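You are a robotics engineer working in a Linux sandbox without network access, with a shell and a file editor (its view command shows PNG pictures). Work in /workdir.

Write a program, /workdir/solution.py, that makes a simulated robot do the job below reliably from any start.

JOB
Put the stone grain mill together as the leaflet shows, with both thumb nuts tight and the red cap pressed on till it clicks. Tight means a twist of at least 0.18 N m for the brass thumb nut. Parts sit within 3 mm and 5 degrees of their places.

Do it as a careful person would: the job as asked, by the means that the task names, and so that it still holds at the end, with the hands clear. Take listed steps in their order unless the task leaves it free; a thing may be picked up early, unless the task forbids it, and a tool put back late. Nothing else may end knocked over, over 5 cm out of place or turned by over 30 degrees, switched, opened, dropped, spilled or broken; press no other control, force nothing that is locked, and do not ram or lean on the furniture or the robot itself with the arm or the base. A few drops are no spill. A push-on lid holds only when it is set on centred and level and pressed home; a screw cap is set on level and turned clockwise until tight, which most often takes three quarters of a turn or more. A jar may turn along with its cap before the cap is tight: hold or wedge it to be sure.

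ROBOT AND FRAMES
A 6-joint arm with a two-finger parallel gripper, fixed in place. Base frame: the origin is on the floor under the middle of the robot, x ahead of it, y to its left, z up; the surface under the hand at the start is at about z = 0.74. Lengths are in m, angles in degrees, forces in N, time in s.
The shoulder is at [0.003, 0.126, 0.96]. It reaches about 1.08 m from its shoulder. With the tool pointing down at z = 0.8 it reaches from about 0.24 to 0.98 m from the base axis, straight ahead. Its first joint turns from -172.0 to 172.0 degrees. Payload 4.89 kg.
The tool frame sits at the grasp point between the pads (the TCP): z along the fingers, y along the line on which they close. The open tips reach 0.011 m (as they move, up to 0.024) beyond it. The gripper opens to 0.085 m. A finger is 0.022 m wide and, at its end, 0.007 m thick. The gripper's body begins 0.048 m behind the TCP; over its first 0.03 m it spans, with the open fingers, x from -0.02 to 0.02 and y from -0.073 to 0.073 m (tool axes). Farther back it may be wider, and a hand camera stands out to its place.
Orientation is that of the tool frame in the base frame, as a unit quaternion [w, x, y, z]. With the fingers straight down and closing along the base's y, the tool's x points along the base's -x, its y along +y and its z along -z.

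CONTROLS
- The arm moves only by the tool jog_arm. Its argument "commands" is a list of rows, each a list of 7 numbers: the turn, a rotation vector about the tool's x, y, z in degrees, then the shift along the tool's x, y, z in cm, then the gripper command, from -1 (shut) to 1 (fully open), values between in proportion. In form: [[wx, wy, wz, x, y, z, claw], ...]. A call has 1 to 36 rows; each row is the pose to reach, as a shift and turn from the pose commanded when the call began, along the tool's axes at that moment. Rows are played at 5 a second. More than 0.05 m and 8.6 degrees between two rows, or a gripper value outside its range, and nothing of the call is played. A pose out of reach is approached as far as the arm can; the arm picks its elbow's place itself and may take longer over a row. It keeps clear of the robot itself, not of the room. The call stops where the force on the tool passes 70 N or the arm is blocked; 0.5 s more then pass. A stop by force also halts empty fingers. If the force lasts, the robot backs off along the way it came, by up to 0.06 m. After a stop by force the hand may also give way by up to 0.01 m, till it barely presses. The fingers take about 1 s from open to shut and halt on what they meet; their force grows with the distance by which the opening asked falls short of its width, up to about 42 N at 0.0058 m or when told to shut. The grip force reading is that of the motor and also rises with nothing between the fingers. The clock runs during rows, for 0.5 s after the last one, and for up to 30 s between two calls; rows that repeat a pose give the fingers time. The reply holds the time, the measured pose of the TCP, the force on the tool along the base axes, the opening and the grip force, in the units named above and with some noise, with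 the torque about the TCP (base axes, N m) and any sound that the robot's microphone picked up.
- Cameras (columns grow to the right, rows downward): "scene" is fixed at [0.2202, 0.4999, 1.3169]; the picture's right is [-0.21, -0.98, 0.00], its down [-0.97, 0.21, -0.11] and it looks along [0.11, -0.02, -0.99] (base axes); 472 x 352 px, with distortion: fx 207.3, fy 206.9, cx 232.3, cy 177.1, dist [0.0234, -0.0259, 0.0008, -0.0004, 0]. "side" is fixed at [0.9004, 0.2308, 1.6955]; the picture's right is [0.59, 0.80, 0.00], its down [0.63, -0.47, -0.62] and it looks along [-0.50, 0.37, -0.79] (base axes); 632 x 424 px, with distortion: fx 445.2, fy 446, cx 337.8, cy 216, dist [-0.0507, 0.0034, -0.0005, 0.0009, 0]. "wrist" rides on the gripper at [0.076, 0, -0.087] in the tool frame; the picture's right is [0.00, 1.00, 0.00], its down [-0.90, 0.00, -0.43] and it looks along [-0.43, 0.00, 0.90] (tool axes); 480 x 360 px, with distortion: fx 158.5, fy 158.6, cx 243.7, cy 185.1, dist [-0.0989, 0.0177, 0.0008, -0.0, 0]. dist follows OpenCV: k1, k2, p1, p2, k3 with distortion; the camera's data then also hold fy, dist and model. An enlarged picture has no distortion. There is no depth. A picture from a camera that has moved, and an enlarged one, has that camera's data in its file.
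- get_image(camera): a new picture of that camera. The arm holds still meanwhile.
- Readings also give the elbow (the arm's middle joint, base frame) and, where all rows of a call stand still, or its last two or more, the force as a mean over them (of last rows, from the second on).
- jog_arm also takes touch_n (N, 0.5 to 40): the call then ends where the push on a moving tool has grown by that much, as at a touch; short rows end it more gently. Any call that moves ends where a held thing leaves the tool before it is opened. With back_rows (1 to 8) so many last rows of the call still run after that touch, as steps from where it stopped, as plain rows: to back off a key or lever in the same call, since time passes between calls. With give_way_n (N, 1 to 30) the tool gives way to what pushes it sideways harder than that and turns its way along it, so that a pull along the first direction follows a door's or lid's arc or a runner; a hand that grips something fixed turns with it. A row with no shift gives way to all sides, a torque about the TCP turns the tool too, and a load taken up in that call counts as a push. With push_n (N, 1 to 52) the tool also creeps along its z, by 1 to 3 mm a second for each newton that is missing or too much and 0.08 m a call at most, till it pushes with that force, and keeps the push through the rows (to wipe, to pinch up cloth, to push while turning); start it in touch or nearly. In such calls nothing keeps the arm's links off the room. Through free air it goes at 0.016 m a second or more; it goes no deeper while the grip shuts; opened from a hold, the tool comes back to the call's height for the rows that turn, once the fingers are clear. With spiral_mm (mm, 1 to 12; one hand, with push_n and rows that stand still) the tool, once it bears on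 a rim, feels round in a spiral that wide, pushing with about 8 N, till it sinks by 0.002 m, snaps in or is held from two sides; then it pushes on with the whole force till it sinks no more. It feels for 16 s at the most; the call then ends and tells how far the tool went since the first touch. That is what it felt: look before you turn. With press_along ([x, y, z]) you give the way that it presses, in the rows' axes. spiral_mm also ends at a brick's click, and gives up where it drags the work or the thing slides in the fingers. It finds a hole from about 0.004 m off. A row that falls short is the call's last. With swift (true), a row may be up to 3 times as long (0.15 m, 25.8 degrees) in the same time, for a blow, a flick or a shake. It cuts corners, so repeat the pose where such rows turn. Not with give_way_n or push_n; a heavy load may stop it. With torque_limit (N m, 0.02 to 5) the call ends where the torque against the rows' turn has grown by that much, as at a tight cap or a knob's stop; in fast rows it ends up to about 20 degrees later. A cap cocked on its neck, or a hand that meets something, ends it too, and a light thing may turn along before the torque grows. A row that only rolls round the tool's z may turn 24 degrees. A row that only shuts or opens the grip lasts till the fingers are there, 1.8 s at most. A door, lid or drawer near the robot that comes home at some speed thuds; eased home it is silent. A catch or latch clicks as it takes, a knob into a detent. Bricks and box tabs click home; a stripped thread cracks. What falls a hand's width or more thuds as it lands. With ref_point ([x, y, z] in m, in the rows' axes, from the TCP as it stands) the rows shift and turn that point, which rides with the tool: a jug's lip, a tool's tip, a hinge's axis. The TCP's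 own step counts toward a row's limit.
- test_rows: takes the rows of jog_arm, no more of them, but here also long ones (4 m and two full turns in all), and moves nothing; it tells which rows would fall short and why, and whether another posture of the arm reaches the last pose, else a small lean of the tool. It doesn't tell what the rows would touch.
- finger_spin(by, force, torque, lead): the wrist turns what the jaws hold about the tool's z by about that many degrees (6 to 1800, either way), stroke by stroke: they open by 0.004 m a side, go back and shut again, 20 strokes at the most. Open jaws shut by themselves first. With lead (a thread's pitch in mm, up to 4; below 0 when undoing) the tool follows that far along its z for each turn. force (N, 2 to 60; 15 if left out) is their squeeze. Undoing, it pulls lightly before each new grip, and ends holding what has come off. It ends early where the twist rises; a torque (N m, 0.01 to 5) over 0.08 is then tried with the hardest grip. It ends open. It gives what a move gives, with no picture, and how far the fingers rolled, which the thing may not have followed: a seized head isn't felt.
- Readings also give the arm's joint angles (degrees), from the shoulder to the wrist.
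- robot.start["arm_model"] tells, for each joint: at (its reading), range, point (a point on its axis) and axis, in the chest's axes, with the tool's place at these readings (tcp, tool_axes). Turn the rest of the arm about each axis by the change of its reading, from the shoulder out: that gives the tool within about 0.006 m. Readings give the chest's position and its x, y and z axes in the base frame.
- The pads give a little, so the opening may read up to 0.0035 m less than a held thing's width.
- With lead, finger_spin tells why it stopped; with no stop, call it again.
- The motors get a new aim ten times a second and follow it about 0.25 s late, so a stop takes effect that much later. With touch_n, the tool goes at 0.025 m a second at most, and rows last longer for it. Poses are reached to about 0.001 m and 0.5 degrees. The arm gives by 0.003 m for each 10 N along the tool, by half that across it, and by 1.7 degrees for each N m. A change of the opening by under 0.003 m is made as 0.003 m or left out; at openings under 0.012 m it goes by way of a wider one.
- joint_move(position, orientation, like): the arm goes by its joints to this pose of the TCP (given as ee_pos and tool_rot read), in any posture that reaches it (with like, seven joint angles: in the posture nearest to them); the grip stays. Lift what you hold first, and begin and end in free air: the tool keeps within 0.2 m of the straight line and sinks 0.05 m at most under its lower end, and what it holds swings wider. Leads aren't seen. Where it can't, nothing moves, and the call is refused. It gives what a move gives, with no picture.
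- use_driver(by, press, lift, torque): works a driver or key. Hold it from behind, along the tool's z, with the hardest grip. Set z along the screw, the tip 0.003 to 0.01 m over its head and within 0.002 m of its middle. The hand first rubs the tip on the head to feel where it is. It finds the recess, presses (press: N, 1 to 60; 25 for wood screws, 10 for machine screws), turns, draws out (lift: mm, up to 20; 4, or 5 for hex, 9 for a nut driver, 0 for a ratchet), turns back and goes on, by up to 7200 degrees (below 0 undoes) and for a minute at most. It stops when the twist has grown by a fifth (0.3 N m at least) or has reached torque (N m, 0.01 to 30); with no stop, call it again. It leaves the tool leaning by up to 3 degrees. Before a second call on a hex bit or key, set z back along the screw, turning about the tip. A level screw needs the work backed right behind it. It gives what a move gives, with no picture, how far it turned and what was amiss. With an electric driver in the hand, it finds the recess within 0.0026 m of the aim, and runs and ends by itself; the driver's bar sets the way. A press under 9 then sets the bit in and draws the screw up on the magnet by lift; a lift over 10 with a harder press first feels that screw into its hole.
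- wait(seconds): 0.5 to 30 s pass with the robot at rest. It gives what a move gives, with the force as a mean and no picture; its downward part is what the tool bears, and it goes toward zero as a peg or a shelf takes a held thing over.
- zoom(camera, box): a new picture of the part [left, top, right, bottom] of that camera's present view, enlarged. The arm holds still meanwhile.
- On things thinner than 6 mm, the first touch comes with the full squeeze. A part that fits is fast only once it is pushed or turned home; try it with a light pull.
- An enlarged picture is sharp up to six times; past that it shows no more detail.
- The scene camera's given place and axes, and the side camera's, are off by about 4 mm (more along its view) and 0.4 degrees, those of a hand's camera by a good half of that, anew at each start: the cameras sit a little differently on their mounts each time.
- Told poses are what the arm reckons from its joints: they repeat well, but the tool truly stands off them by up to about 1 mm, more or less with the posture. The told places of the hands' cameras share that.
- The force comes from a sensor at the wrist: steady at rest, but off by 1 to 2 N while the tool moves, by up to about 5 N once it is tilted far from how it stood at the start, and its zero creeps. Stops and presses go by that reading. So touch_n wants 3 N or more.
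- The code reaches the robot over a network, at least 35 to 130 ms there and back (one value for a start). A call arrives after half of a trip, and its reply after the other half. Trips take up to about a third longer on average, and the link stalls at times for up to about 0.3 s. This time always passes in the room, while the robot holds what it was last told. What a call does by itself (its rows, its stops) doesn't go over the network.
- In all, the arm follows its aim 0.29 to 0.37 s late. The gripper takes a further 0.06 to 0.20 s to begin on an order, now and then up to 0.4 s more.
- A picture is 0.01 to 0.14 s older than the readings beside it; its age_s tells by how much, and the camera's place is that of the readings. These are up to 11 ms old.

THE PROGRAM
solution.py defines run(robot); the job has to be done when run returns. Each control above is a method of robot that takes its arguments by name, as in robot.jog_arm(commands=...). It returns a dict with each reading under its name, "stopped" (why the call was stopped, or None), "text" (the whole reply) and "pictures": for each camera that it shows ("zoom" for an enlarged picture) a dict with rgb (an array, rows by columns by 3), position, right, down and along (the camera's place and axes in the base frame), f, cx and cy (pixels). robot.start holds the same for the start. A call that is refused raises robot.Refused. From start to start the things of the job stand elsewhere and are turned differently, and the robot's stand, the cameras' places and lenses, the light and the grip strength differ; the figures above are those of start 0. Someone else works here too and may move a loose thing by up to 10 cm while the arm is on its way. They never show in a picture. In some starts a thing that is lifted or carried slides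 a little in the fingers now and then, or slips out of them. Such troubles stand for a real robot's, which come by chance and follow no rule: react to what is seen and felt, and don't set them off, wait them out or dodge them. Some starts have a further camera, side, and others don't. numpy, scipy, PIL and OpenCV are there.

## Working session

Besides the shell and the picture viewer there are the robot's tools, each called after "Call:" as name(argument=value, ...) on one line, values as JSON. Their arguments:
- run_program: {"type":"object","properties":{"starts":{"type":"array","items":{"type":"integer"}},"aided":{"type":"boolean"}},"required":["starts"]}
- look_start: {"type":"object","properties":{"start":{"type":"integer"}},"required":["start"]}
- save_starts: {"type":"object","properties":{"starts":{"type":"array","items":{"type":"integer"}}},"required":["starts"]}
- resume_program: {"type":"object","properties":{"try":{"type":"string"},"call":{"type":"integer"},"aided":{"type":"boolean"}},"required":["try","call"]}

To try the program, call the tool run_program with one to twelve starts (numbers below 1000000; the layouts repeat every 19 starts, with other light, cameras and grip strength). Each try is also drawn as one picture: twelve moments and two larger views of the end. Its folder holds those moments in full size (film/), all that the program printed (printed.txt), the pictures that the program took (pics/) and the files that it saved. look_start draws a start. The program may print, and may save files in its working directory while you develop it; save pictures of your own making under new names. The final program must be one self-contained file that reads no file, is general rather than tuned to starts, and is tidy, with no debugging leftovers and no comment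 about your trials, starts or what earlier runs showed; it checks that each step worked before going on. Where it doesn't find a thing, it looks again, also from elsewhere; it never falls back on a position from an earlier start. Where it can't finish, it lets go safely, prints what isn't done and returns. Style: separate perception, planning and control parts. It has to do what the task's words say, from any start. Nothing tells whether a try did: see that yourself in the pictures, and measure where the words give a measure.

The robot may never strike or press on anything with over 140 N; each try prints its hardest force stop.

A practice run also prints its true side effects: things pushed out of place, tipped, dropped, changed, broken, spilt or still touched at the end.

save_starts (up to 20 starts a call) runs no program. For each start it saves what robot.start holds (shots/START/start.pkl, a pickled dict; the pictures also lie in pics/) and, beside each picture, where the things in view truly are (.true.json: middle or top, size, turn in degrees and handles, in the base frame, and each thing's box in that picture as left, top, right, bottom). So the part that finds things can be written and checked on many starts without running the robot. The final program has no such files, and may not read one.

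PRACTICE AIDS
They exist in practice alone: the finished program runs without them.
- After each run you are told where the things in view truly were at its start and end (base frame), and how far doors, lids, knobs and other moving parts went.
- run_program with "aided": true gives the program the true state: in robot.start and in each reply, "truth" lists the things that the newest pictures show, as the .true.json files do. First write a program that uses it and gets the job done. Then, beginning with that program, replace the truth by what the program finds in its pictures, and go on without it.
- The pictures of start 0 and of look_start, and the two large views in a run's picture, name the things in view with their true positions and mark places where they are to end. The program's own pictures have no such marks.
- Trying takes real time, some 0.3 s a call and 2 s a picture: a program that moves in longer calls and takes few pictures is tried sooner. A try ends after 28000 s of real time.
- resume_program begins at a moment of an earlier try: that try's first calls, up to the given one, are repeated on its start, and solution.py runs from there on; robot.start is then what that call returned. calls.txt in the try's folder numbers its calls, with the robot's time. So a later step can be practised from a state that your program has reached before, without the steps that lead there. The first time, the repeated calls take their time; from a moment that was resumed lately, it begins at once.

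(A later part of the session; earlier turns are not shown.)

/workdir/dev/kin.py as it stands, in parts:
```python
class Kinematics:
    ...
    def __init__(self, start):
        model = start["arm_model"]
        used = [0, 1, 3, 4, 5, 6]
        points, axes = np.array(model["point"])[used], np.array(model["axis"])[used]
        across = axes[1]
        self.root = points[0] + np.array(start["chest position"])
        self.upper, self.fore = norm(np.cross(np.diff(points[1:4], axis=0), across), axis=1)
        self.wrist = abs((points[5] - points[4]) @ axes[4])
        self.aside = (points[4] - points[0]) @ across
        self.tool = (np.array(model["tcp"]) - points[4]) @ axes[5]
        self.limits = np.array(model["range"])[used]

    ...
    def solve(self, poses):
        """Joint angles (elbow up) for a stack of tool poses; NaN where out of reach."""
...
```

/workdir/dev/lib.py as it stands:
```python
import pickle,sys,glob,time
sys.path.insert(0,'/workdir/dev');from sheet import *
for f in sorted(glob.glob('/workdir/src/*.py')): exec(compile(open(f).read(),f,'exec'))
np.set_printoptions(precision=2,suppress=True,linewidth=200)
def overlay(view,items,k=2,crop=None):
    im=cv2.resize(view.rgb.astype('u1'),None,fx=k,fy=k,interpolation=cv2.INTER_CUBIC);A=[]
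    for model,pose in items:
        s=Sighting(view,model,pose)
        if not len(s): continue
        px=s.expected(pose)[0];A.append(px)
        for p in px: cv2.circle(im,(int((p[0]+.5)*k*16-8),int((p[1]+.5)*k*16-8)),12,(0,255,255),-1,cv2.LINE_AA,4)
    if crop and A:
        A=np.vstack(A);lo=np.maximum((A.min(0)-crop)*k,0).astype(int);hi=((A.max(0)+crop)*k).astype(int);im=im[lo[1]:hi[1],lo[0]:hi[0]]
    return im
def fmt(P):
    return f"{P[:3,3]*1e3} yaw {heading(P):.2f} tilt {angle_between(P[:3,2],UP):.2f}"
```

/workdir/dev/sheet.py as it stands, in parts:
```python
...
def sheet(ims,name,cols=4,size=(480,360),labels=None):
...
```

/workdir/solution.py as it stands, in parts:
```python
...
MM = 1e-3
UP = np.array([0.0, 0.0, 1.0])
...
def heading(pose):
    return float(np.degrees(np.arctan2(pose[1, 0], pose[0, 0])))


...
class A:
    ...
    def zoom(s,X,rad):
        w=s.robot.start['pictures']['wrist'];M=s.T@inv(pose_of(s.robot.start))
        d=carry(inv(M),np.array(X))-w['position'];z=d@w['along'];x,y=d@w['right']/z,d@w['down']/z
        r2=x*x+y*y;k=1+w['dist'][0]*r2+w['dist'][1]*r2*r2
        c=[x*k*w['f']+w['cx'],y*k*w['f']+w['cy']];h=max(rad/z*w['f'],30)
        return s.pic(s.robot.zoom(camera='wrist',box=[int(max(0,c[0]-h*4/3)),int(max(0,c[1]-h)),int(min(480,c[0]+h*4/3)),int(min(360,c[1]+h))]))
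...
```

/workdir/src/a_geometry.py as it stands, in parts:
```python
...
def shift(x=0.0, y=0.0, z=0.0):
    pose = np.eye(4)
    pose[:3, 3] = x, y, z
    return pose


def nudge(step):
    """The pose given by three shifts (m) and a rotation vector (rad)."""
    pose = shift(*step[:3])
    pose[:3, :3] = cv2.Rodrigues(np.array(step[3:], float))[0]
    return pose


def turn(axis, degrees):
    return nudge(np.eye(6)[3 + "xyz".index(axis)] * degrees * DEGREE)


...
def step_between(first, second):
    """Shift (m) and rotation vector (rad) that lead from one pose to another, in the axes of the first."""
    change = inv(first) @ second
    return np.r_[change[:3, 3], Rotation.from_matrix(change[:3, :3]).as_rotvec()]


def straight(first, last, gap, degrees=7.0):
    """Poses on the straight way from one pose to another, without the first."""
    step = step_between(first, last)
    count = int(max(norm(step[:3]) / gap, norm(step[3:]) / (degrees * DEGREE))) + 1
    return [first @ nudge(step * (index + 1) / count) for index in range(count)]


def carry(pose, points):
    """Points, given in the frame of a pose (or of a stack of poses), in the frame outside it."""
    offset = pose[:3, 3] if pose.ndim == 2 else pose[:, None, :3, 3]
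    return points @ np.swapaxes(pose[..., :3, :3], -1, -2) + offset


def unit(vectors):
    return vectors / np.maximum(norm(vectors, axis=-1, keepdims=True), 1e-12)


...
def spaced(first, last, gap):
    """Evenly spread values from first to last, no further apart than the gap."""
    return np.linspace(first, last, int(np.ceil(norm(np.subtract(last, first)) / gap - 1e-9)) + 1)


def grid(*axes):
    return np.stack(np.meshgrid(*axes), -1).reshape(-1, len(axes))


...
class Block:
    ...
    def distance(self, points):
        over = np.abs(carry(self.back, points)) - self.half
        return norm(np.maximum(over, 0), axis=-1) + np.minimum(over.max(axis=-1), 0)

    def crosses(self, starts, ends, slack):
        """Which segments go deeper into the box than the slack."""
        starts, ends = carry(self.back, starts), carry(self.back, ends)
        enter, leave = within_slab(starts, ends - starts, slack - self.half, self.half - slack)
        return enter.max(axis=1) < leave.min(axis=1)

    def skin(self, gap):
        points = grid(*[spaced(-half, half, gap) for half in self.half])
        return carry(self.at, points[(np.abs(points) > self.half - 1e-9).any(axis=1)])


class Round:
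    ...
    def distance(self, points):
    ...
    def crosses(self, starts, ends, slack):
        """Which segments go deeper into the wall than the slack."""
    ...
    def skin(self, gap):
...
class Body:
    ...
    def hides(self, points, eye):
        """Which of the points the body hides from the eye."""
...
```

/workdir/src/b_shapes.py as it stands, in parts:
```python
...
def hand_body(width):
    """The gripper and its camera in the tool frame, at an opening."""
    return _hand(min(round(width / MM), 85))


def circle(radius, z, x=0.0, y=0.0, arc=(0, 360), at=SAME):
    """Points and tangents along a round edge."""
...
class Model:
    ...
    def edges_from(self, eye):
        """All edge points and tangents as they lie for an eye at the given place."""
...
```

View /workdir/m1.png

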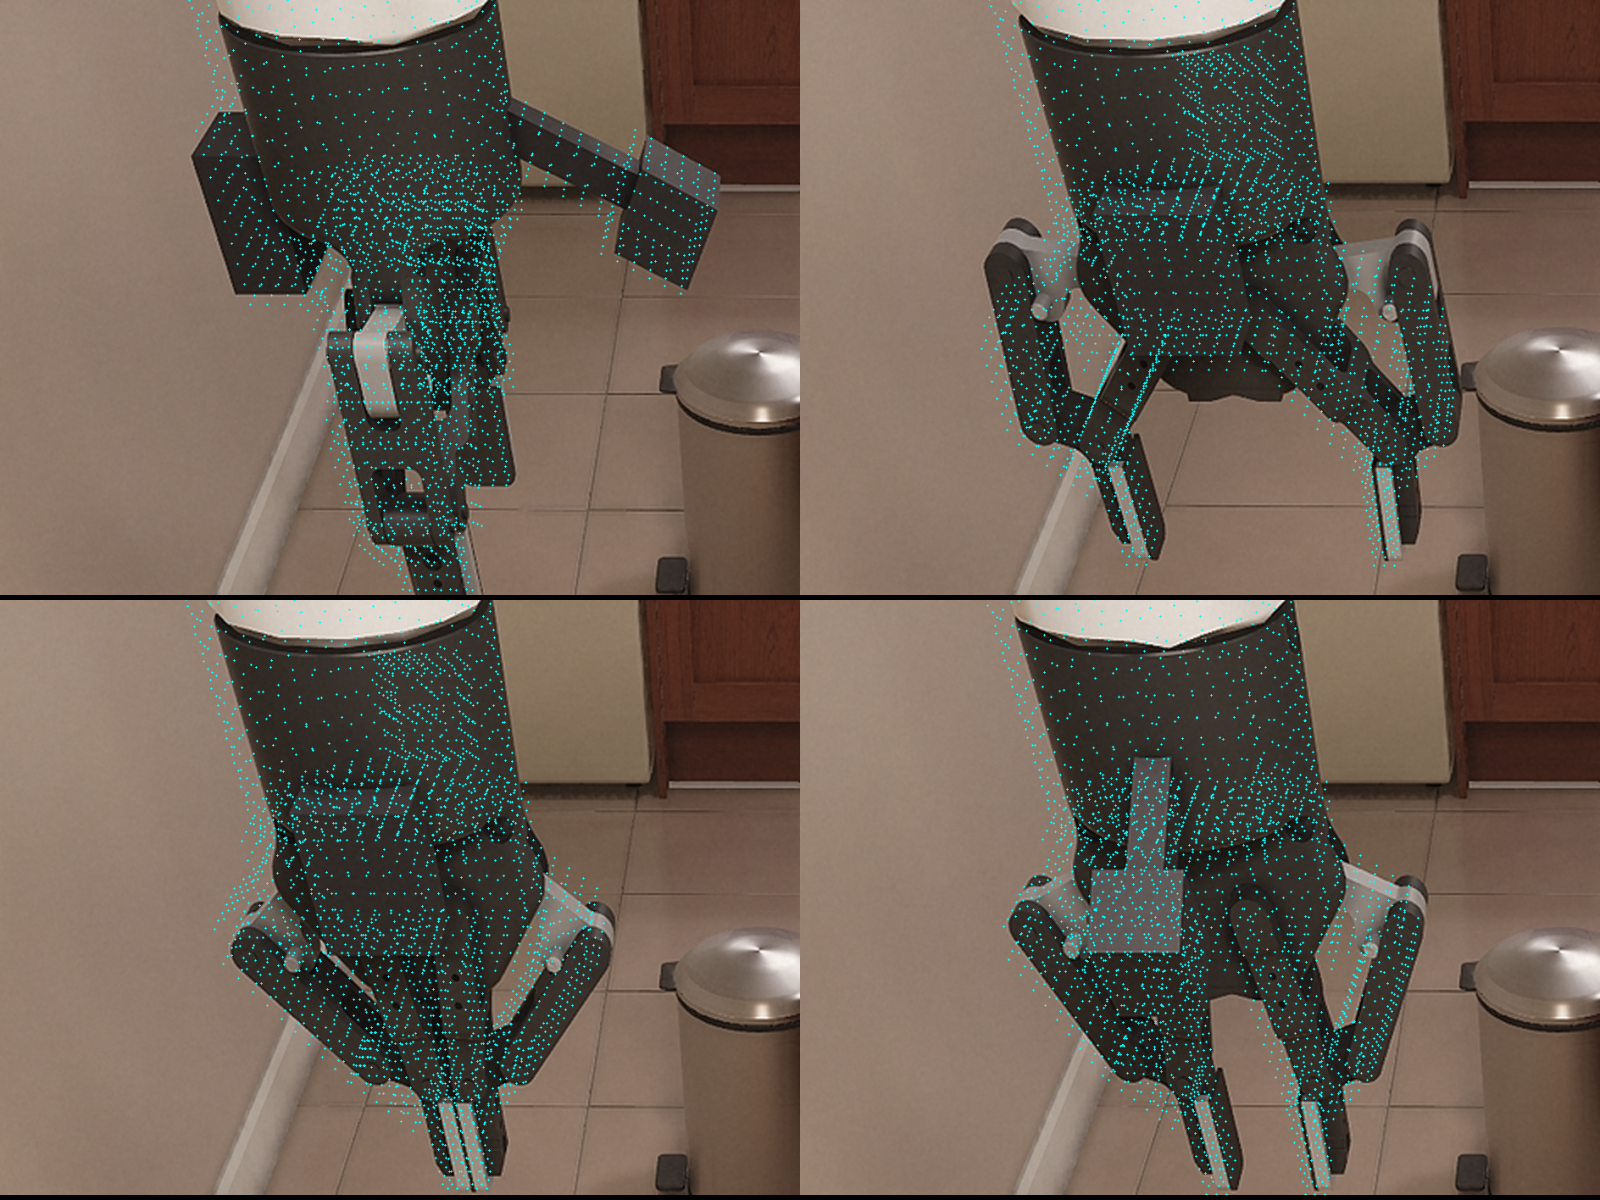

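```bash
cd /workdir; cat > src/c_vision.py <<'E'
# ======================================================================================
# Perception: fitting a shape's edges to pictures
# ======================================================================================

class Camera:
    """What all views share: the camera's true place relative to its told place, and the colour of the board."""

    SPREAD = np.array([3 * MM] * 3 + [0.3 * DEGREE] * 3)

    def __init__(self):
        self.correction = SAME
        self.board_colour = np.array([200.0, 180.0, 140.0])


def camera_pose(picture):
    pose = shift(*picture["position"])
    pose[:3, :3] = Rotation.from_matrix(np.c_[picture["right"], picture["down"], picture["along"]]).as_matrix()
    return pose


class View:
    """One undistorted picture, the place it was taken from, and the (body, pose) pairs that the arm held before it."""

    def __init__(self, picture, camera, blockers=()):
        self.told, self.camera, self.blockers = camera_pose(picture), camera, list(blockers)
        self.lens = np.array([[picture["f"], 0, picture["cx"]],
                              [0, picture.get("fy", picture["f"]), picture["cy"]], [0, 0, 1]])
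        self.rgb = picture["rgb"].astype(np.float32)

    @property
    def pose(self):
        return self.told @ self.camera.correction

    @property
    def eye(self):
        return self.pose[:3, 3]

    @cached_property
    def slopes(self):
        """The picture's structure tensor (xx, xy, yy), as contrast per pixel."""
        smooth = cv2.GaussianBlur(self.rgb, (0, 0), 0.9)
        level = cv2.GaussianBlur(self.rgb.mean(axis=2), (0, 0), 2.5)[..., None] + 25
        dx, dy = (cv2.Sobel(smooth, cv2.CV_32F, *order, scale=1 / 8) / level for order in ((1, 0), (0, 1)))
        return np.dstack([(dx * dx).sum(axis=2), (dx * dy).sum(axis=2), (dy * dy).sum(axis=2)])

    @property
    def tints(self):
        """Brightness, redness and yellowness of each pixel, as logarithms relative to the board."""
        levels = np.log((cv2.GaussianBlur(self.rgb, (0, 0), 1.2) + 8) / (self.camera.board_colour + 8))
        return (levels @ np.array([[1 / 3, 1, 0], [1 / 3, -1, 1], [1 / 3, 0, -1]])).astype(np.float32)

    def pixels(self, points, pose=None):
        local = carry(inv(self.pose if pose is None else pose), points) @ self.lens.T
        return local[..., :2] / np.maximum(local[..., 2:], 1e-3)

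    def scale(self, point):
        """Pixels to the metre at a point."""
        return self.lens[0, 0] / max(carry(inv(self.pose), point)[2], 0.02)

    def sample(self, pixels, image=None):
        flat = pixels.reshape(len(pixels), -1, 2).astype(np.float32)
        values = cv2.remap(self.rgb if image is None else image, flat, None, cv2.INTER_LINEAR,
                           borderMode=cv2.BORDER_REPLICATE)
        return values.reshape(*pixels.shape[:-1], -1)

    def shows(self, points, blockers=()):
        """Which points are in the picture and not hidden."""
        pixels = self.pixels(points)
        shown = ((pixels >= 3) & (pixels < np.array(self.rgb.shape[1::-1]) - 4)).all(axis=-1)
        for body, pose in [*blockers, *self.blockers]:
            if shown.any():
                back = inv(pose)
                shown[shown] = ~body.hides(carry(back, points[shown]), carry(back, self.eye))
        return shown


def edge_likeness(tensor, normal):
    """From 0 to 1: how plainly a structure tensor shows an edge with the given normal."""
    x, y = normal[..., 0], normal[..., 1]
    across = tensor[..., 0] * x * x + 2 * tensor[..., 1] * x * y + tensor[..., 2] * y * y
    contrast = np.sqrt(np.maximum(across - 3 * (tensor[..., 0] + tensor[..., 2] - across), 0))
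    return contrast / (contrast + 0.05)


class Sighting:
    """The edge points of a model that one view should show, and where it does show them."""

    def __init__(self, view, model, pose, others=()):
        points, tangents = model.edges_from(carry(inv(pose), view.eye))
        shown = view.shows(carry(pose, points), [(model.body, pose), *others])
        self.view, self.points, self.tangents = view, points[shown], tangents[shown]
        self.found = self.normals = self.weights = None
        self.scale = view.scale(carry(pose, self.points.mean(axis=0) if shown.any() else model.body.middle))

    def __len__(self):
        return len(self.points)

    def expected(self, pose):
        pixels = self.view.pixels(carry(pose, self.points))
        along = unit(self.view.pixels(carry(pose, self.points + 0.1 * MM * self.tangents)) - pixels)
        return pixels, np.c_[-along[:, 1], along[:, 0]]

    def slide(self, pose, reach):
        """Match the outline as a whole, moved about the picture by up to `reach` metres."""
        pixels, normals = self.expected(pose)
        span = reach * self.scale
        moves = grid(*[spaced(-span, span, max(1.0, span / 24))] * 2)
        some = slice(None, None, len(self) // 250 + 1)
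        tensors = self.view.sample(pixels[some, None] + moves, self.view.slopes)
        scores = edge_likeness(tensors, normals[some, None]).mean(axis=0)
        best = moves[np.argmax(scores * (1 - 0.15 * np.sum(moves ** 2, axis=1) / span ** 2))]
        self.found, self.normals, self.weights = pixels + best, normals, np.ones(len(self))

    def seek(self, pose, span):
        """Match each point with the plainest edge within about `span` pixels across it."""
        pixels, normals = self.expected(pose)
        across = np.arange(-np.ceil(span) - 4, np.ceil(span) + 4.1, 0.5)
        width = np.clip(0.5 * MM * self.scale, 1, 3)
        along = np.linspace(-width, width, 5)[:, None, None] * np.c_[normals[:, 1], -normals[:, 0]]
        lines = pixels[:, None] + across[:, None] * normals[:, None]
        profiles = np.mean([self.view.sample(lines + offset[:, None]) for offset in along], axis=0)
        contrast = norm(gaussian_filter1d(profiles, 1.6, axis=1, order=1), axis=2) * 2
        contrast /= profiles.mean(axis=(1, 2))[:, None] + 25
        peaks = (contrast >= np.roll(contrast, 1, 1)) & (contrast > np.roll(contrast, -1, 1))
        peaks &= np.abs(across) < span + 1.5
        best = np.argmax(peaks * np.sqrt(contrast) * np.exp(-0.5 * (across / span) ** 2), axis=1)
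        rows = np.arange(len(self))
        left, middle, right = (contrast[rows, np.clip(best + k, 0, len(across) - 1)] for k in (-1, 0, 1))
        offsets = across[best] + 0.25 * (right - left) / np.maximum(2 * middle - left - right, 1e-9)
        self.weights = peaks[rows, best] * middle ** 2 / (middle ** 2 + 0.04 ** 2)
        self.found, self.normals = pixels + np.where(self.weights > 0, offsets, 0)[:, None] * normals, normals

    def misses(self, pose, seen_from=None):
        return np.sum((self.view.pixels(carry(pose, self.points), seen_from) - self.found) * self.normals, axis=1)

    def common_errors(self):
        """How the misses change with errors that the whole outline shares: two small shifts and a swelling."""
        offsets = self.found - self.found.mean(axis=0)
        swelling = np.sum(offsets * self.normals, axis=1) / norm(offsets, axis=1).mean()
        return np.vstack([0.08 * self.normals.T, 0.15 * swelling]) * MM * self.scale

    def support(self, pose):
        """For each point, from 0 to 1: how well the picture bears it out."""
        pixels, normals = self.expected(pose)
        across = np.array([-1, -0.5, 0, 0.5, 1])[:, None] * max(0.7, 0.3 * MM * self.scale)
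        tensors = self.view.sample(pixels[:, None] + across * normals[:, None], self.view.slopes)
        return edge_likeness(tensors, normals[:, None]).max(axis=1)


def leeway(x, y, z, roll, pitch, yaw):
    """How far a pose may be off: three shifts in mm and three turns in degrees."""
    return np.array([x * MM, y * MM, z * MM, roll * DEGREE, pitch * DEGREE, yaw * DEGREE]) + 1e-7


def adjust(sightings, pose, belief, spread, pivot, tolerance, camera):
    """Weighted least squares for a pose, and for the camera's correction if a camera is given."""
    probes = [nudge(step) for step in np.eye(6) * 1e-5]
    spread = np.r_[spread, camera.SPREAD] if camera else spread
    for _ in range(3):
        frame = pose @ pivot
        strayed = step_between(belief @ pivot, frame)
        if camera:
            strayed = np.r_[strayed, step_between(SAME, camera.correction)]
        matrix, vector = np.diag(spread ** -2.0), -strayed / spread ** 2
        for sighting in sightings:
            misses = sighting.misses(pose)
            moved = [sighting.misses(frame @ probe @ inv(pivot)) for probe in probes]
            if camera:
                moved += [sighting.misses(pose, sighting.view.pose @ probe) for probe in probes]
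            slopes, common = (np.array(moved) - misses) / 1e-5, sighting.common_errors()
            weights = sighting.weights / (1 + (misses / tolerance) ** 2) ** 2 * min(1, 60 / len(sighting)) / 0.5 ** 2
            shared = np.linalg.solve((common * weights) @ common.T + np.eye(3), common * weights)
            gains = slopes * weights - (slopes * weights) @ common.T @ shared
            matrix += gains @ slopes.T
            vector -= gains @ misses
        step = np.linalg.solve(matrix, vector)
        pose = frame @ nudge(step[:6]) @ inv(pivot)
        if camera:
            camera.correction = camera.correction @ nudge(step[6:])
    return pose


def fit(model, pose, views, spread, reach=0.0, pivot=SAME, others=(), camera=None, belief=None):
    """The pose near the given one that best explains the views, and its support from 0 to 1.

    The pose strays from the belief (by default the given pose) by about `spread`, in the frame `pivot` of the model.
    The outline is first sought within `reach` metres. `others` are (body, pose) pairs that may hide it.
    The support is NaN where the views show too little of the model.
    """
    belief = pose if belief is None else belief

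    def sight():
        return [seen for seen in (Sighting(view, model, pose, others) for view in views) if len(seen) >= 12]

    if reach:
        sightings = sight()
        for sighting in sightings:
            sighting.slide(pose, reach)
        pose = adjust(sightings, pose, belief, spread, pivot, 50.0, camera)
    sightings = sight()
    if not sightings:
        return pose, np.nan
    for span in (4.0, 3.0, 2.0, 1.5, 1.5):
        for sighting in sightings:
            sighting.seek(pose, span)
        pose = adjust(sightings, pose, belief, spread, pivot, span, camera)
    return pose, float(np.concatenate([sighting.support(pose) for sighting in sightings]).mean())


E
cat > src/d_search.py <<'E'
# ======================================================================================
# Perception: searching pictures for shapes that rest on level ground
# ======================================================================================

# Middle and spread of brightness, redness and yellowness, as in View.tints.
PAINTS = {
}


def paint_likeness(tints, paint):
    middle, spread = np.array(PAINTS[paint], np.float32)
    return 1 / (1 + (np.sum(((tints - middle) / spread) ** 2, axis=-1) / 6) ** 2)


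@lru_cache(maxsize=None)
def outline_from_above(model, rest):
    """Points and directions of the edges that show from above when a model lies in one of its rests."""
    pose = model.rests[rest]
    points, tangents = model.edges_from(carry(inv(pose), 10 * UP))
    eyes = carry(inv(pose), np.array([[1, 0, 3], [0, 1, 3], [-1, 0, 3], [0, -1, 3]]))
    tangents = tangents @ pose[:3, :3].T
    shown = (np.sum([model.body.hides(points, eye) for eye in eyes], axis=0) <= 1) & (np.abs(tangents[:, 2]) < 0.9)
    some = np.flatnonzero(shown)[::shown.sum() // 100 + 1]
    return carry(pose, points[some]), np.arctan2(tangents[some, 1], tangents[some, 0])


@lru_cache(maxsize=None)
def paints_from_above(model, rest):
    """(paint, point) pairs on the faces that show from above when a model lies in one of its rests."""
    pose, dabs = model.rests[rest], []
    up = pose[2, :3]
    for solid in model.body.solids:
        if solid.paint in PAINTS:
            points = solid.skin(max(1.5 * MM, model.body.radius / 30))
            points = points[~model.body.hides(points, 10 * up) & (solid.distance(points + MM * up) > 0.5 * MM)]
            for aside in np.vstack([pose[:2, :3], -pose[:2, :3]]) * 1.2 * MM:
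                points = points[solid.crosses(points + aside + 0.01 * up, points + aside - 0.01 * up, 0)]
            some = np.random.default_rng(0).permutation(carry(pose, points))[:20]
            dabs += [(solid.paint, point) for point in some]
    return dabs


class Evidence:
    """Maps, over one view, of edges that run in given level directions and of paints."""

    DIRECTIONS = 8

    def __init__(self, view, blur):
        self.view, self.maps, self.blur = view, {}, blur
        rows, columns = view.rgb.shape[:2]
        self.pixels = grid(np.arange(columns), np.arange(rows)).reshape(rows, columns, 2).astype(np.float32)
        coarse = self.pixels[3::6, 3::6]
        rays = np.dstack([coarse, np.ones(coarse.shape[:2])]).reshape(-1, 3) @ inv(view.lens).T
        clear = view.shows(carry(view.pose, 0.25 * rays)).reshape(coarse.shape[:2]).astype(np.float32)
        self.maps["seen"] = cv2.resize(cv2.erode(clear, np.ones((3, 3))), (columns, rows))
        self.tints = view.tints

    def __getitem__(self, key):
        if key not in self.maps:
            likeness = paint_likeness(self.tints, key) if key in PAINTS else self._edges(key)
            self.maps[key] = likeness.astype(np.float32) * self.maps["seen"]
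        return self.maps[key]

    def _edges(self, direction):
        angle = direction * np.pi / self.DIRECTIONS
        vanishing = self.view.lens @ self.view.pose[:3, :3].T @ [np.cos(angle), np.sin(angle), 0]
        along = unit(vanishing[:2] - self.pixels * vanishing[2])
        likeness = edge_likeness(self.view.slopes, along[..., ::-1] * [-1, 1])
        return cv2.dilate(likeness.astype(np.float32), np.ones((self.blur, self.blur)))


class Mosaic:
    """The evidence of several views, laid over each other on level grids above a patch of ground."""

    def __init__(self, views, low, high, ground, cell=2 * MM):
        self.low, self.ground, self.cell, self.layers = np.array(low), ground, cell, {}
        self.size = np.ceil((np.array(high) - low) / cell).astype(int)
        blurs = [cell * view.lens[0, 0] / (view.eye[2] - ground) for view in views]
        self.evidence = [Evidence(view, 2 * max(1, round(blur / 2)) + 1) for view, blur in zip(views, blurs)]

    def _total(self, key, level):
        corner = shift(*self.low, self.ground + 2 * self.cell * level)
        total = np.zeros(self.size[::-1], np.float32)
        for evidence in self.evidence:
            onto = evidence.view.lens @ (inv(evidence.view.pose) @ corner)[:3, [0, 1, 3]] * [self.cell, self.cell, 1]
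            total += cv2.warpPerspective(evidence[key], onto, tuple(self.size), flags=cv2.WARP_INVERSE_MAP | 1)
        return total

    def _layer(self, key, height):
        level = round(height / (2 * self.cell))
        if ("seen", level) not in self.layers:
            self.layers["seen", level] = self._total("seen", level) + 0.3
        if (key, level) not in self.layers:
            self.layers[key, level] = (self._total(key, level) + 0.05) / self.layers["seen", level]
        return self.layers[key, level]

    def _mean(self, keys, points):
        """For each cell, the mean evidence at the points as they lie around it."""
        total = np.zeros(self.size[::-1], np.float32)
        for key, point in zip(keys, points):
            x, y = np.clip(np.round(point[:2] / self.cell).astype(int), 1 - self.size, self.size - 1)
            total[max(-y, 0):self.size[1] - max(y, 0), max(-x, 0):self.size[0] - max(x, 0)] += \
                self._layer(key, point[2])[max(y, 0):self.size[1] + min(y, 0), max(x, 0):self.size[0] + min(x, 0)]
        return total / len(points) if len(points) else total + 1

    def likely_poses(self, model, rest, count, yaws=None):
        """The poses in which a model in one of its rests agrees best with the evidence."""
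        points, angles = outline_from_above(model, rest)
        dabs = paints_from_above(model, rest)
        middle = points.mean(axis=0) * [1, 1, 0]
        period = model.period if np.allclose(np.abs(model.rests[rest][2, 2]), 1) else 360
        gap = min(1.8 * self.cell / norm((points - middle)[:, :2], axis=1).max() / DEGREE, 10)
        peaks = []
        for yaw in spaced(*(yaws or (0, period)), gap):
            pose = turn("z", yaw) @ shift(*-middle)
            directions = np.round((angles / np.pi + yaw / 180) * Evidence.DIRECTIONS).astype(int) % Evidence.DIRECTIONS
            scores = self._mean(directions, carry(pose, points))
            scores *= self._mean([paint for paint, _ in dabs], [carry(pose, point) for _, point in dabs]) + 0.1
            for _ in range(count):
                _, score, _, cell = cv2.minMaxLoc(scores)
                cv2.circle(scores, cell, 5, 0, -1)
                peaks.append((score, shift(*self.low + self.cell * np.array(cell), self.ground) @ pose))
        poses = []
        for _, pose in sorted(peaks, key=lambda peak: -peak[0]):
            placed = carry(pose, points)
            twins = [other @ turn("z", angle) for other in poses for angle in range(0, 360, period or 360)]
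            if all(norm(placed - carry(twin, points), axis=1).mean() > 6 * self.cell for twin in twins):
                poses.append(pose)
                if len(poses) == count:
                    break
        return [pose @ model.rests[rest] for pose in poses]


E
cat > src/f_kinematics.py <<'E'
# ======================================================================================
# Planning: the arm's joints
# ======================================================================================

E
cat dev/kin.py >> src/f_kinematics.py; echo >> src/f_kinematics.py; echo >> src/f_kinematics.py
cat > dev/t_board2.py <<'E'
exec(open('/workdir/dev/lib.py').read())
cam=Camera()
def undist(p):
    K=np.array([[p['f'],0,p['cx']],[0,p['fy'],p['cy']],[0,0,1]]);K2=K.copy();K2[0,0]*=.85;K2[1,1]*=.85
    return dict(p,rgb=cv2.undistort(p['rgb'],K,np.array(p['dist']),None,K2),f=K2[0,0],fy=K2[1,1])
for s in (2,4,6,13):
    S=pickle.load(open(f'runs/006_start{s}/survey.pkl','rb'))
    sp=[t for t in S['T'] if t['name']=='steel spindle'][0]['centre']
    V=[View(undist(S['P'][0]),cam)];t=time.time()
    m=Mosaic(V,(-.4,0),(1.2,1.2),.75,cell=.006)
    for P in m.likely_poses(BOARD,0,2):
        Q,sup=fit(BOARD,P,V+[View(p,cam) for p in S['P'][1:]],leeway(10,10,5,0,0,3),reach=.01)
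        print(s,fmt(shift(-sp[0],-sp[1])@P),fmt(shift(-sp[0],-sp[1])@Q),sup,time.time()-t)
E
python3 dev/t_board2.py; cat runs/003_start0/pics/003_zoom.json; cat runs/003_start0/pics/002_wrist.json
```

```text
2 [ 339.24 -118.73  750.  ] yaw 180.00 tilt 0.00 [ 341.91 -121.41  751.09] yaw 179.97 tilt 0.00 0.6686701603348871 0.468017578125
2 [699.24 283.27 750.  ] yaw 180.00 tilt 0.00 [702.14 274.48 755.19] yaw 179.83 tilt 0.00 0.46964652135249724 0.5362019538879395
4 [ 340.76 -125.27  750.  ] yaw 0.00 tilt 0.00 [ 341.42 -124.32  751.21] yaw -0.00 tilt 0.00 0.6391270593962864 0.495485782623291
4 [ 339.24 -250.73  750.  ] yaw 180.00 tilt 0.00 [ 341.22 -252.02  751.96] yaw -179.86 tilt 0.00 0.46068925422637363 0.6000847816467285
6 [ 337.24 -116.73  750.  ] yaw 180.00 tilt 0.00 [ 338.09 -117.9   750.24] yaw 179.98 tilt 0.00 0.6517652373665599 0.424422025680542
6 [ -4.82 291.44 750.  ] yaw 178.64 tilt 0.00 [ -5.69 284.   762.92] yaw 177.75 tilt 0.00 0.4138413194622855 0.5065593719482422
13 [ 339.24 -124.73  750.  ] yaw 180.00 tilt 0.00 [ 340.08 -124.56  752.18] yaw -179.91 tilt 0.00 0.7133907803084781 0.4338533878326416
13 [943.27 100.76 750.  ] yaw 90.00 tilt 0.00 [926.73  95.88 752.68] yaw 90.33 tilt 0.00 0.3971734590621653 0.4934844970703125
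{"position": [0.5693, 0.5649, 1.118], "right": [-1.0, 0.0015, 0.0027], "down": [0.003, 0.336, 0.9418], "along": [0.0005, 0.9418, -0.336], "f": 683.9, "cx": 567.6, "cy": 631.1, "age_s": 0.034}{"position": [0.5693, 0.5649, 1.1181], "right": [-1.0, 0.0014, 0.0026], "down": [0.003, 0.3367, 0.9416], "along": [0.0005, 0.9416, -0.3367], "f": 158.5, "cx": 243.7, "cy": 185.1, "fy": 158.6, "dist": [-0.0989, 0.0177, 0.0008, -0.0, 0], "model": "radial", "age_s": 0.02}
```

```bash
cd /workdir; cat > src/f_kinematics.py <<'E'
# ======================================================================================
# Planning: the arm's joints and what the arm has to keep clear of
# ======================================================================================

class Kinematics:
    """The arm's joints: the base turn, three parallel joints, and the two joints of the wrist."""

    COMFORT = np.array([[-160, 160], [-80, 100], [14, 152], [45, 225], [25, 155], [-168, 168]])

    def __init__(self, start):
        model = start["arm_model"]
        used = [0, 1, 3, 4, 5, 6]
        points, axes = np.array(model["point"])[used], np.array(model["axis"])[used]
        self.root = points[0] + np.array(start["chest position"])
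        self.upper, self.fore = norm(np.cross(np.diff(points[1:4], axis=0), axes[1]), axis=1)
        self.wrist = abs((points[5] - points[4]) @ axes[4])
        self.aside = (points[4] - points[0]) @ axes[1]
        self.tool = (np.array(model["tcp"]) - points[4]) @ axes[5]

    @staticmethod
    def _axes(base):
        zero = np.zeros_like(base)
        return np.stack([np.cos(base), np.sin(base), zero], -1), np.stack([-np.sin(base), np.cos(base), zero], -1)

    def chain(self, joints):
        """Tool poses, and points along the forearm and wrist, for rows of joint angles."""
        base, lift, elbow, pitch, swing, roll = np.transpose(joints) * DEGREE
        out, side = self._axes(base)

        def leaning(angle):
            return np.sin(angle)[:, None] * out + np.cos(angle)[:, None] * UP

        links = [self.root + self.upper * leaning(lift) + share * self.fore * leaning(lift + elbow)
                 for share in np.linspace(0, 1, 7)]
        links += [links[-1] + share * self.aside * side for share in (0.5, 1, 1.2)]
        link = leaning(lift + elbow - pitch + np.pi / 2)
        links += [links[-2] + share * self.wrist * link for share in (0.5, 1)]
        z = np.cos(swing)[:, None] * side + np.sin(swing)[:, None] * leaning(lift + elbow - pitch + np.pi)
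        x = -np.cos(roll)[:, None] * link - np.sin(roll)[:, None] * np.cross(z, link)
        poses = np.tile(SAME, (len(base), 1, 1))
        poses[:, :3] = np.stack([x, np.cross(z, x), z, links[-1] + self.tool * z], -1)
        return poses, np.stack(links, 1)

    def solve(self, poses):
        """Joint angles (elbow up) for a stack of tool poses; NaN where out of reach."""
        poses = np.asarray(poses)
        x, z = poses[:, :3, 0], poses[:, :3, 2]
        centre = poses[:, :3, 3] - self.tool * z - self.root
        with np.errstate(invalid="ignore"):
            base = np.arctan2(centre[:, 1], centre[:, 0]) - np.arcsin(self.aside / norm(centre[:, :2], axis=1))
            out, side = self._axes(base)
            swing = np.arccos(np.sum(z * side, axis=1))
            slope = np.pi / 2 - np.arctan2(np.sum(z * out, axis=1), -z[:, 2])
            link = np.sin(slope)[:, None] * out + np.cos(slope)[:, None] * UP
            centre = centre - self.wrist * link
            ahead, above = np.sum(centre * out, axis=1), centre[:, 2]
            squares = ahead ** 2 + above ** 2 - self.upper ** 2 - self.fore ** 2
            elbow = np.arccos(squares / (2 * self.upper * self.fore))
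        lift = np.arctan2(ahead, above) - np.arctan2(self.fore * np.sin(elbow), self.upper + self.fore * np.cos(elbow))
        roll = np.arctan2(-np.sum(x * np.cross(z, link), axis=1), -np.sum(x * link, axis=1))
        return np.stack([base, lift, elbow, lift + elbow + np.pi / 2 - slope, swing, roll], -1) / DEGREE

    def strain(self, joints):
        """A cost for each row of joint angles: small in the middle of their ranges, infinite outside."""
        slack = np.minimum(joints - self.COMFORT[:, 0], self.COMFORT[:, 1] - joints)
        cost = 0.5 * np.sum(np.maximum(1 - slack / 20, 0) ** 2, axis=1)
        return np.where((slack >= 0).all(axis=1), cost, np.inf)

    def sweep(self, first, last):
        """Tool poses, close enough to be rows of a move, as the joints turn evenly from one pose to another."""
        ends = self.solve([first, last])
        count = int(np.abs(ends[1] - ends[0]).max() / 7) + 1
        while True:
            poses = self.chain(np.linspace(*ends, count + 1))[0]
            steps = np.array([step_between(*pair) for pair in zip(poses, poses[1:])])
            excess = max(norm(steps[:, :3], axis=1).max() / 0.04, norm(steps[:, 3:], axis=1).max() / (7.5 * DEGREE))
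            if excess <= 1:
                return list(poses[1:])
            count = int(count * excess) + 1


class Room:
    """Obstacles, as (body, pose) pairs."""

    AMPLE = 0.01

    def __init__(self, obstacles):
        self.obstacles = list(obstacles)
        self.backs = [inv(pose) for _, pose in self.obstacles]

    def gaps(self, points, margins):
        """For each set of points and each obstacle: how far they stay beyond their margins, up to AMPLE."""
        gaps = np.full((len(points), len(self.obstacles)), self.AMPLE)
        matters = np.max(margins) + self.AMPLE
        middles = (points.min(axis=1) + points.max(axis=1)) / 2
        radii = norm(points - middles[:, None], axis=2).max(axis=1) + matters
        for index, ((body, _), back) in enumerate(zip(self.obstacles, self.backs)):
            near = body.distance(carry(back, middles), matters=0) < radii
            if near.any():
                distances = body.distance(carry(back, points[near]), matters)
                gaps[near, index] = np.minimum((distances - margins).min(axis=1), self.AMPLE)
        return gaps


@lru_cache(maxsize=60)
def hand_probes(body):
    """Points on the hand, denser towards the fingertips, and the margin that each has to keep."""
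    fine, coarse = body.skin(4 * MM), body.skin(12 * MM)
    points = np.vstack([fine[fine[:, 2] > -10 * MM], coarse[coarse[:, 2] <= -10 * MM]])
    return points, 0.6 * MM + 0.06 * np.minimum(body.high[2] - points[:, 2] - 10 * MM, 0.15).clip(0)


E
cat > src/h_arm.py <<'E'
# ======================================================================================
# Control: the arm and its camera
# ======================================================================================

class Arm:
    """Follows poses. It keeps the latest readings, the pose last commanded and the opening last asked."""

    def __init__(self, robot):
        self.robot, self.reading = robot, robot.start
        self.aim, self.opening = self.pose, OPEN
        self.lens = robot.start["pictures"]["wrist"]
        self.mount = inv(self.pose) @ camera_pose(self.lens)

    @property
    def pose(self):
        pose = shift(*self.reading["ee_pos"])
        pose[:3, :3] = Rotation.from_quat(np.roll(self.reading["tool_rot"], -1)).as_matrix()
        return pose

    @property
    def width(self):
        return self.reading["grip_width"]

    @property
    def force(self):
        return np.array(self.reading.get("mean force", self.reading["ft_force"]))

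    def _row(self, pose):
        step = step_between(self.aim, pose)
        return [*(step[3:] / DEGREE).tolist(), *(step[:3] * 100).tolist(), float(2 * self.opening / OPEN - 1)]

    def follow(self, poses, rest=2, **guard):
        """Move through the poses and rest there for some rows; False if the move was stopped on the way."""
        for first in range(0, len(poses), 36 - rest):
            rows = poses[first:first + 36 - rest]
            rows += rows[-1:] * (rest if first + len(rows) == len(poses) else 0)
            self.reading = self.robot.jog_arm(commands=[self._row(pose) for pose in rows], **guard)
            if self.reading["stopped"]:
                self.aim = self.pose
                return False
            self.aim = rows[-1]
        return True

    def glide(self, goal, gap=0.03, **options):
        """Move straight to the goal, as seen from where the hand truly is."""
        self.aim = self.pose
        return self.follow(straight(self.aim, goal, gap), **options)

    def set_opening(self, opening):
        self.opening = float(np.clip(opening, 0, OPEN))
        self.follow([self.aim], rest=4)

    def picture(self, point, radius):
        """An enlarged picture from the hand's camera that takes in a ball around the point."""
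        x, y, depth = carry(inv(self.pose @ self.mount), point)
        half = max(radius / max(depth, 0.03), 0.19) * np.array([4 / 3, 1])
        corners = np.array([x, y]) / max(depth, 0.03) + [-half, half]
        squares = np.minimum(np.sum(corners ** 2, axis=1, keepdims=True), 4)
        corners *= 1 + self.lens["dist"][0] * squares + self.lens["dist"][1] * squares ** 2
        low, high = corners * self.lens["f"] + [self.lens["cx"], self.lens["cy"]]
        size = np.array(self.lens["rgb"].shape[1::-1])
        span = np.minimum(high - low, size)
        low = np.clip(low, 0, size - span)
        return self.robot.zoom(camera="wrist", box=np.r_[low, low + span].astype(int).tolist())["pictures"]["zoom"]


E
cat > dev/build.sh <<'E'
#!/bin/bash
# usage: build.sh [extra dev files...]
cd /workdir; cat src/*.py "$@" > solution.py; python3 -c "import ast;ast.parse(open('solution.py').read())"; wc -l solution.py
E
chmod +x dev/build.sh
cat > dev/x5.py <<'E'
import pickle
def viewpoint(K,target,distance,way,down):
    outward=unit((target-K.root)*[1,1,0])
    for pull in (0,.15,.3,.5,.75,1.1):
        z=unit(way+pull*outward)
        for roll in (0,20,-20,45,-45,90,-90):
            y=unit(np.cross(z,-down));P=SAME.copy();P[:3,:3]=np.c_[np.cross(y,z),y,z];P=P@turn('z',roll)
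            P[:3,3]=target-z*distance/-z[2]-P[:3,:3]@CAMERA_IN_HAND
            if np.isfinite(K.strain(K.solve([P]))[0]): return P
def run(robot):
    a=Arm(robot);K=Kinematics(robot.start);cam=Camera();out={'truth':robot.start['truth'],'P':[]}
    def go(P):
        a.aim=a.pose;a.follow(K.sweep(a.pose,P),rest=3)
    def shot(pt,r,tag):
        p=a.picture(pt,r);out['P'].append((tag,p,a.pose,a.width));return View(p,cam,[(hand_body(a.width),a.pose)])
    a.glide(shift(z=.06)@a.pose,rest=0)
    t=a.pose[:3,3]*[1,1,0]+[0,0,.75];outw=unit((t-K.root)*[1,1,0]);t=K.root*[1,1,0]+outw*.6+[0,0,.75]
    go(viewpoint(K,t,.55,-UP,outw));V=[shot(t,1,'wide')]
    for i in range(2):
        m=Mosaic(V,t[:2]-.9,t[:2]+.9,.75,cell=.006)
        c=[fit(BOARD,P,V,leeway(10,10,3,0,0,3),reach=.01) for P in m.likely_poses(BOARD,0,3)]
        B,sup=max(c,key=lambda x:x[1])
        if B[:3,1]@(B[:3,3]-K.root)<0: B=B@turn('z',180)
        print(B[:3,3],heading(B),[x[1] for x in c])
        if i==0:
            go(viewpoint(K,B[:3,3],.55,-UP,B[:3,1]));V.append(shot(B[:3,3],1,'wide'))
    out['B']=B
    for x in (-.3,-.1,.1,.3):
        t=carry(B,np.array([x,-.01,0]));go(viewpoint(K,t,.4,-UP,B[:3,1]));shot(t,.21,'survey')
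    for x in (.27,0,-.27):
        t=carry(B,np.array([x,.13,0]));go(viewpoint(K,t,.45,-UP,B[:3,1]));shot(t,.28,'back')
    s=np.array([x for x in out['truth'] if 'stand' in x['name']][0]['centre']);s[2]=.83;o=unit((s-K.root)*[1,1,0])
    for yaw,lean in ((-130,0),(-65,.35),(0,-.35),(65,.35),(130,0)):
        d=turn('z',yaw)[:3,:3]@o;P=viewpoint(K,s,.3,unit(-UP-lean*d),d)
        if P is not None: go(P);shot(s,.115,'cal')
    pickle.dump(out,open('survey.pkl','wb'))
E
dev/build.sh dev/x5.py
```

```text
937 solution.py
```

Call:
run_program(starts=[7], aided=true)

```text
start 7: the program ran to its end; ended at 70 s after 32 calls; force stops 0; side effects: none; picture: runs/009_start7/film.png
truly, at the start (base frame, m): beech mill stand middle [0.282, 0.584, 0.851], turned -172.0 degrees; bronze bush middle [0.266, 0.353, 0.765], turned 30.0 degrees; flat-sided bed stone middle [0.058, 0.327, 0.762], turned -163.0 degrees; steel spindle middle [-0.008, 0.57, 0.84], turned 0.0 degrees; white spacer ring middle [-0.025, 0.351, 0.756], turned 173.0 degrees; round runner stone middle [0.09, 0.455, 0.768], turned 0.0 degrees; beech casing middle [0.488, 0.55, 0.781], turned -179.0 degrees; copper hopper middle [0.614, 0.57, 0.778], turned -178.0 degrees; dark bridge bar middle [0.642, 0.368, 0.758], turned 80.0 degrees; black crank middle [0.094, 0.57, 0.789], turned 0.0 degrees; flour catcher middle [0.185, 0.345, 0.77], turned 0.0 degrees; black sleeve middle [0.573, 0.304, 0.777], turned 178.0 degrees; black sleeve middle [0.312, 0.401, 0.777], turned -127.0 degrees; brass thumb nut middle [0.361, 0.317, 0.759], turned -92.0 degrees; brass thumb nut middle [0.712, 0.427, 0.759], turned -35.0 degrees; red spindle cap middle [0.456, 0.464, 0.759], turned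 82.0 degrees
truly, at the end (base frame, m): beech mill stand middle [0.282, 0.584, 0.851], turned -172.0 degrees; bronze bush middle [0.266, 0.353, 0.765], turned 30.0 degrees; flat-sided bed stone middle [0.058, 0.327, 0.762], turned -163.0 degrees; steel spindle middle [-0.008, 0.57, 0.84], turned 0.0 degrees; white spacer ring middle [-0.025, 0.351, 0.756], turned 173.0 degrees; round runner stone middle [0.09, 0.455, 0.768], turned 0.0 degrees; beech casing middle [0.488, 0.55, 0.781], turned -179.0 degrees; copper hopper middle [0.614, 0.57, 0.778], turned -178.0 degrees; dark bridge bar middle [0.642, 0.368, 0.758], turned 80.0 degrees; black crank middle [0.094, 0.57, 0.789], turned 0.0 degrees; flour catcher middle [0.185, 0.345, 0.77], turned 0.0 degrees; black sleeve middle [0.573, 0.304, 0.777], turned 178.0 degrees; black sleeve middle [0.312, 0.401, 0.777], turned -127.0 degrees; brass thumb nut middle [0.361, 0.317, 0.759], turned -92.0 degrees; brass thumb nut middle [0.712, 0.427, 0.759], turned -35.0 degrees; red spindle cap middle [0.456, 0.464, 0.759], turned 82.0 degrees
[-0.29575915  0.6709787   0.7391712 ] 90.00469401058717 [0.4168061684017799, 0.39204720542685684, 0.4670040308619489]
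[0.06195405 0.17045731 0.74145041] 86.35005524219457 [0.41063053362758334, 0.3561130841365687, 0.4165034912936825]
```

```bash
cd /workdir; python3 - <<'E'
exec(open('/workdir/dev/lib.py').read())
S=pickle.load(open('runs/009_start7/survey.pkl','rb'))
for t,p,T,w in S['P']: print(t,p['f'],p['cx'],p['cy'],p['rgb'].shape,p['position'],p['along'])
sheet([p['rgb'] for t,p,T,w in S['P']],'m1.png',cols=4,size=(400,300))
E
```

```text
wide 136.9 243.3 185.7 (358, 480, 3) [-0.19  0.55  1.3 ] [-0.17  0.39 -0.9 ]
wide 136.9 243.3 185.7 (358, 480, 3) [-0.29  0.67  1.29] [-0.31 -0.31 -0.9 ]
survey 295.5 232.4 321.2 (358, 480, 3) [ 0.05 -0.13  1.14] [-0.32 -0.28 -0.9 ]
survey 300.6 191.3 325.8 (358, 480, 3) [0.11 0.05 1.14] [ 0.16  0.4  -0.9 ]
survey 377.7 251.3 210.0 (358, 480, 3) [0.16 0.13 1.16] [-0.25  0.35 -0.9 ]
survey 421.0 361.5 88.4 (358, 480, 3) [0.16 0.13 1.16] [-0.25  0.35 -0.9 ]
back 337.3 255.6 76.8 (358, 480, 3) [0.16 0.13 1.16] [-0.25  0.35 -0.9 ]
back 277.2 141.1 202.7 (358, 480, 3) [0.16 0.13 1.16] [-0.25  0.35 -0.9 ]
back 280.0 231.7 316.0 (358, 480, 3) [0.11 0.03 1.19] [-0.32  0.2  -0.93]
cal 404.9 236.1 380.1 (358, 480, 3) [0.28 0.58 1.13] [ 0.21 -0.38 -0.9 ]
cal 433.4 232.6 388.1 (358, 480, 3) [0.39 0.59 1.13] [ 0.11  0.01 -0.99]
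cal 433.4 232.6 388.1 (358, 480, 3) [0.25 0.48 1.13] [ 0.25  0.66 -0.71]
cal 430.2 234.2 389.6 (358, 480, 3) [0.21 0.66 1.13] [-0.07  0.08 -0.99]
cal 408.2 234.5 377.3 (358, 480, 3) [0.28 0.58 1.13] [-0.4  -0.14 -0.9 ]
```

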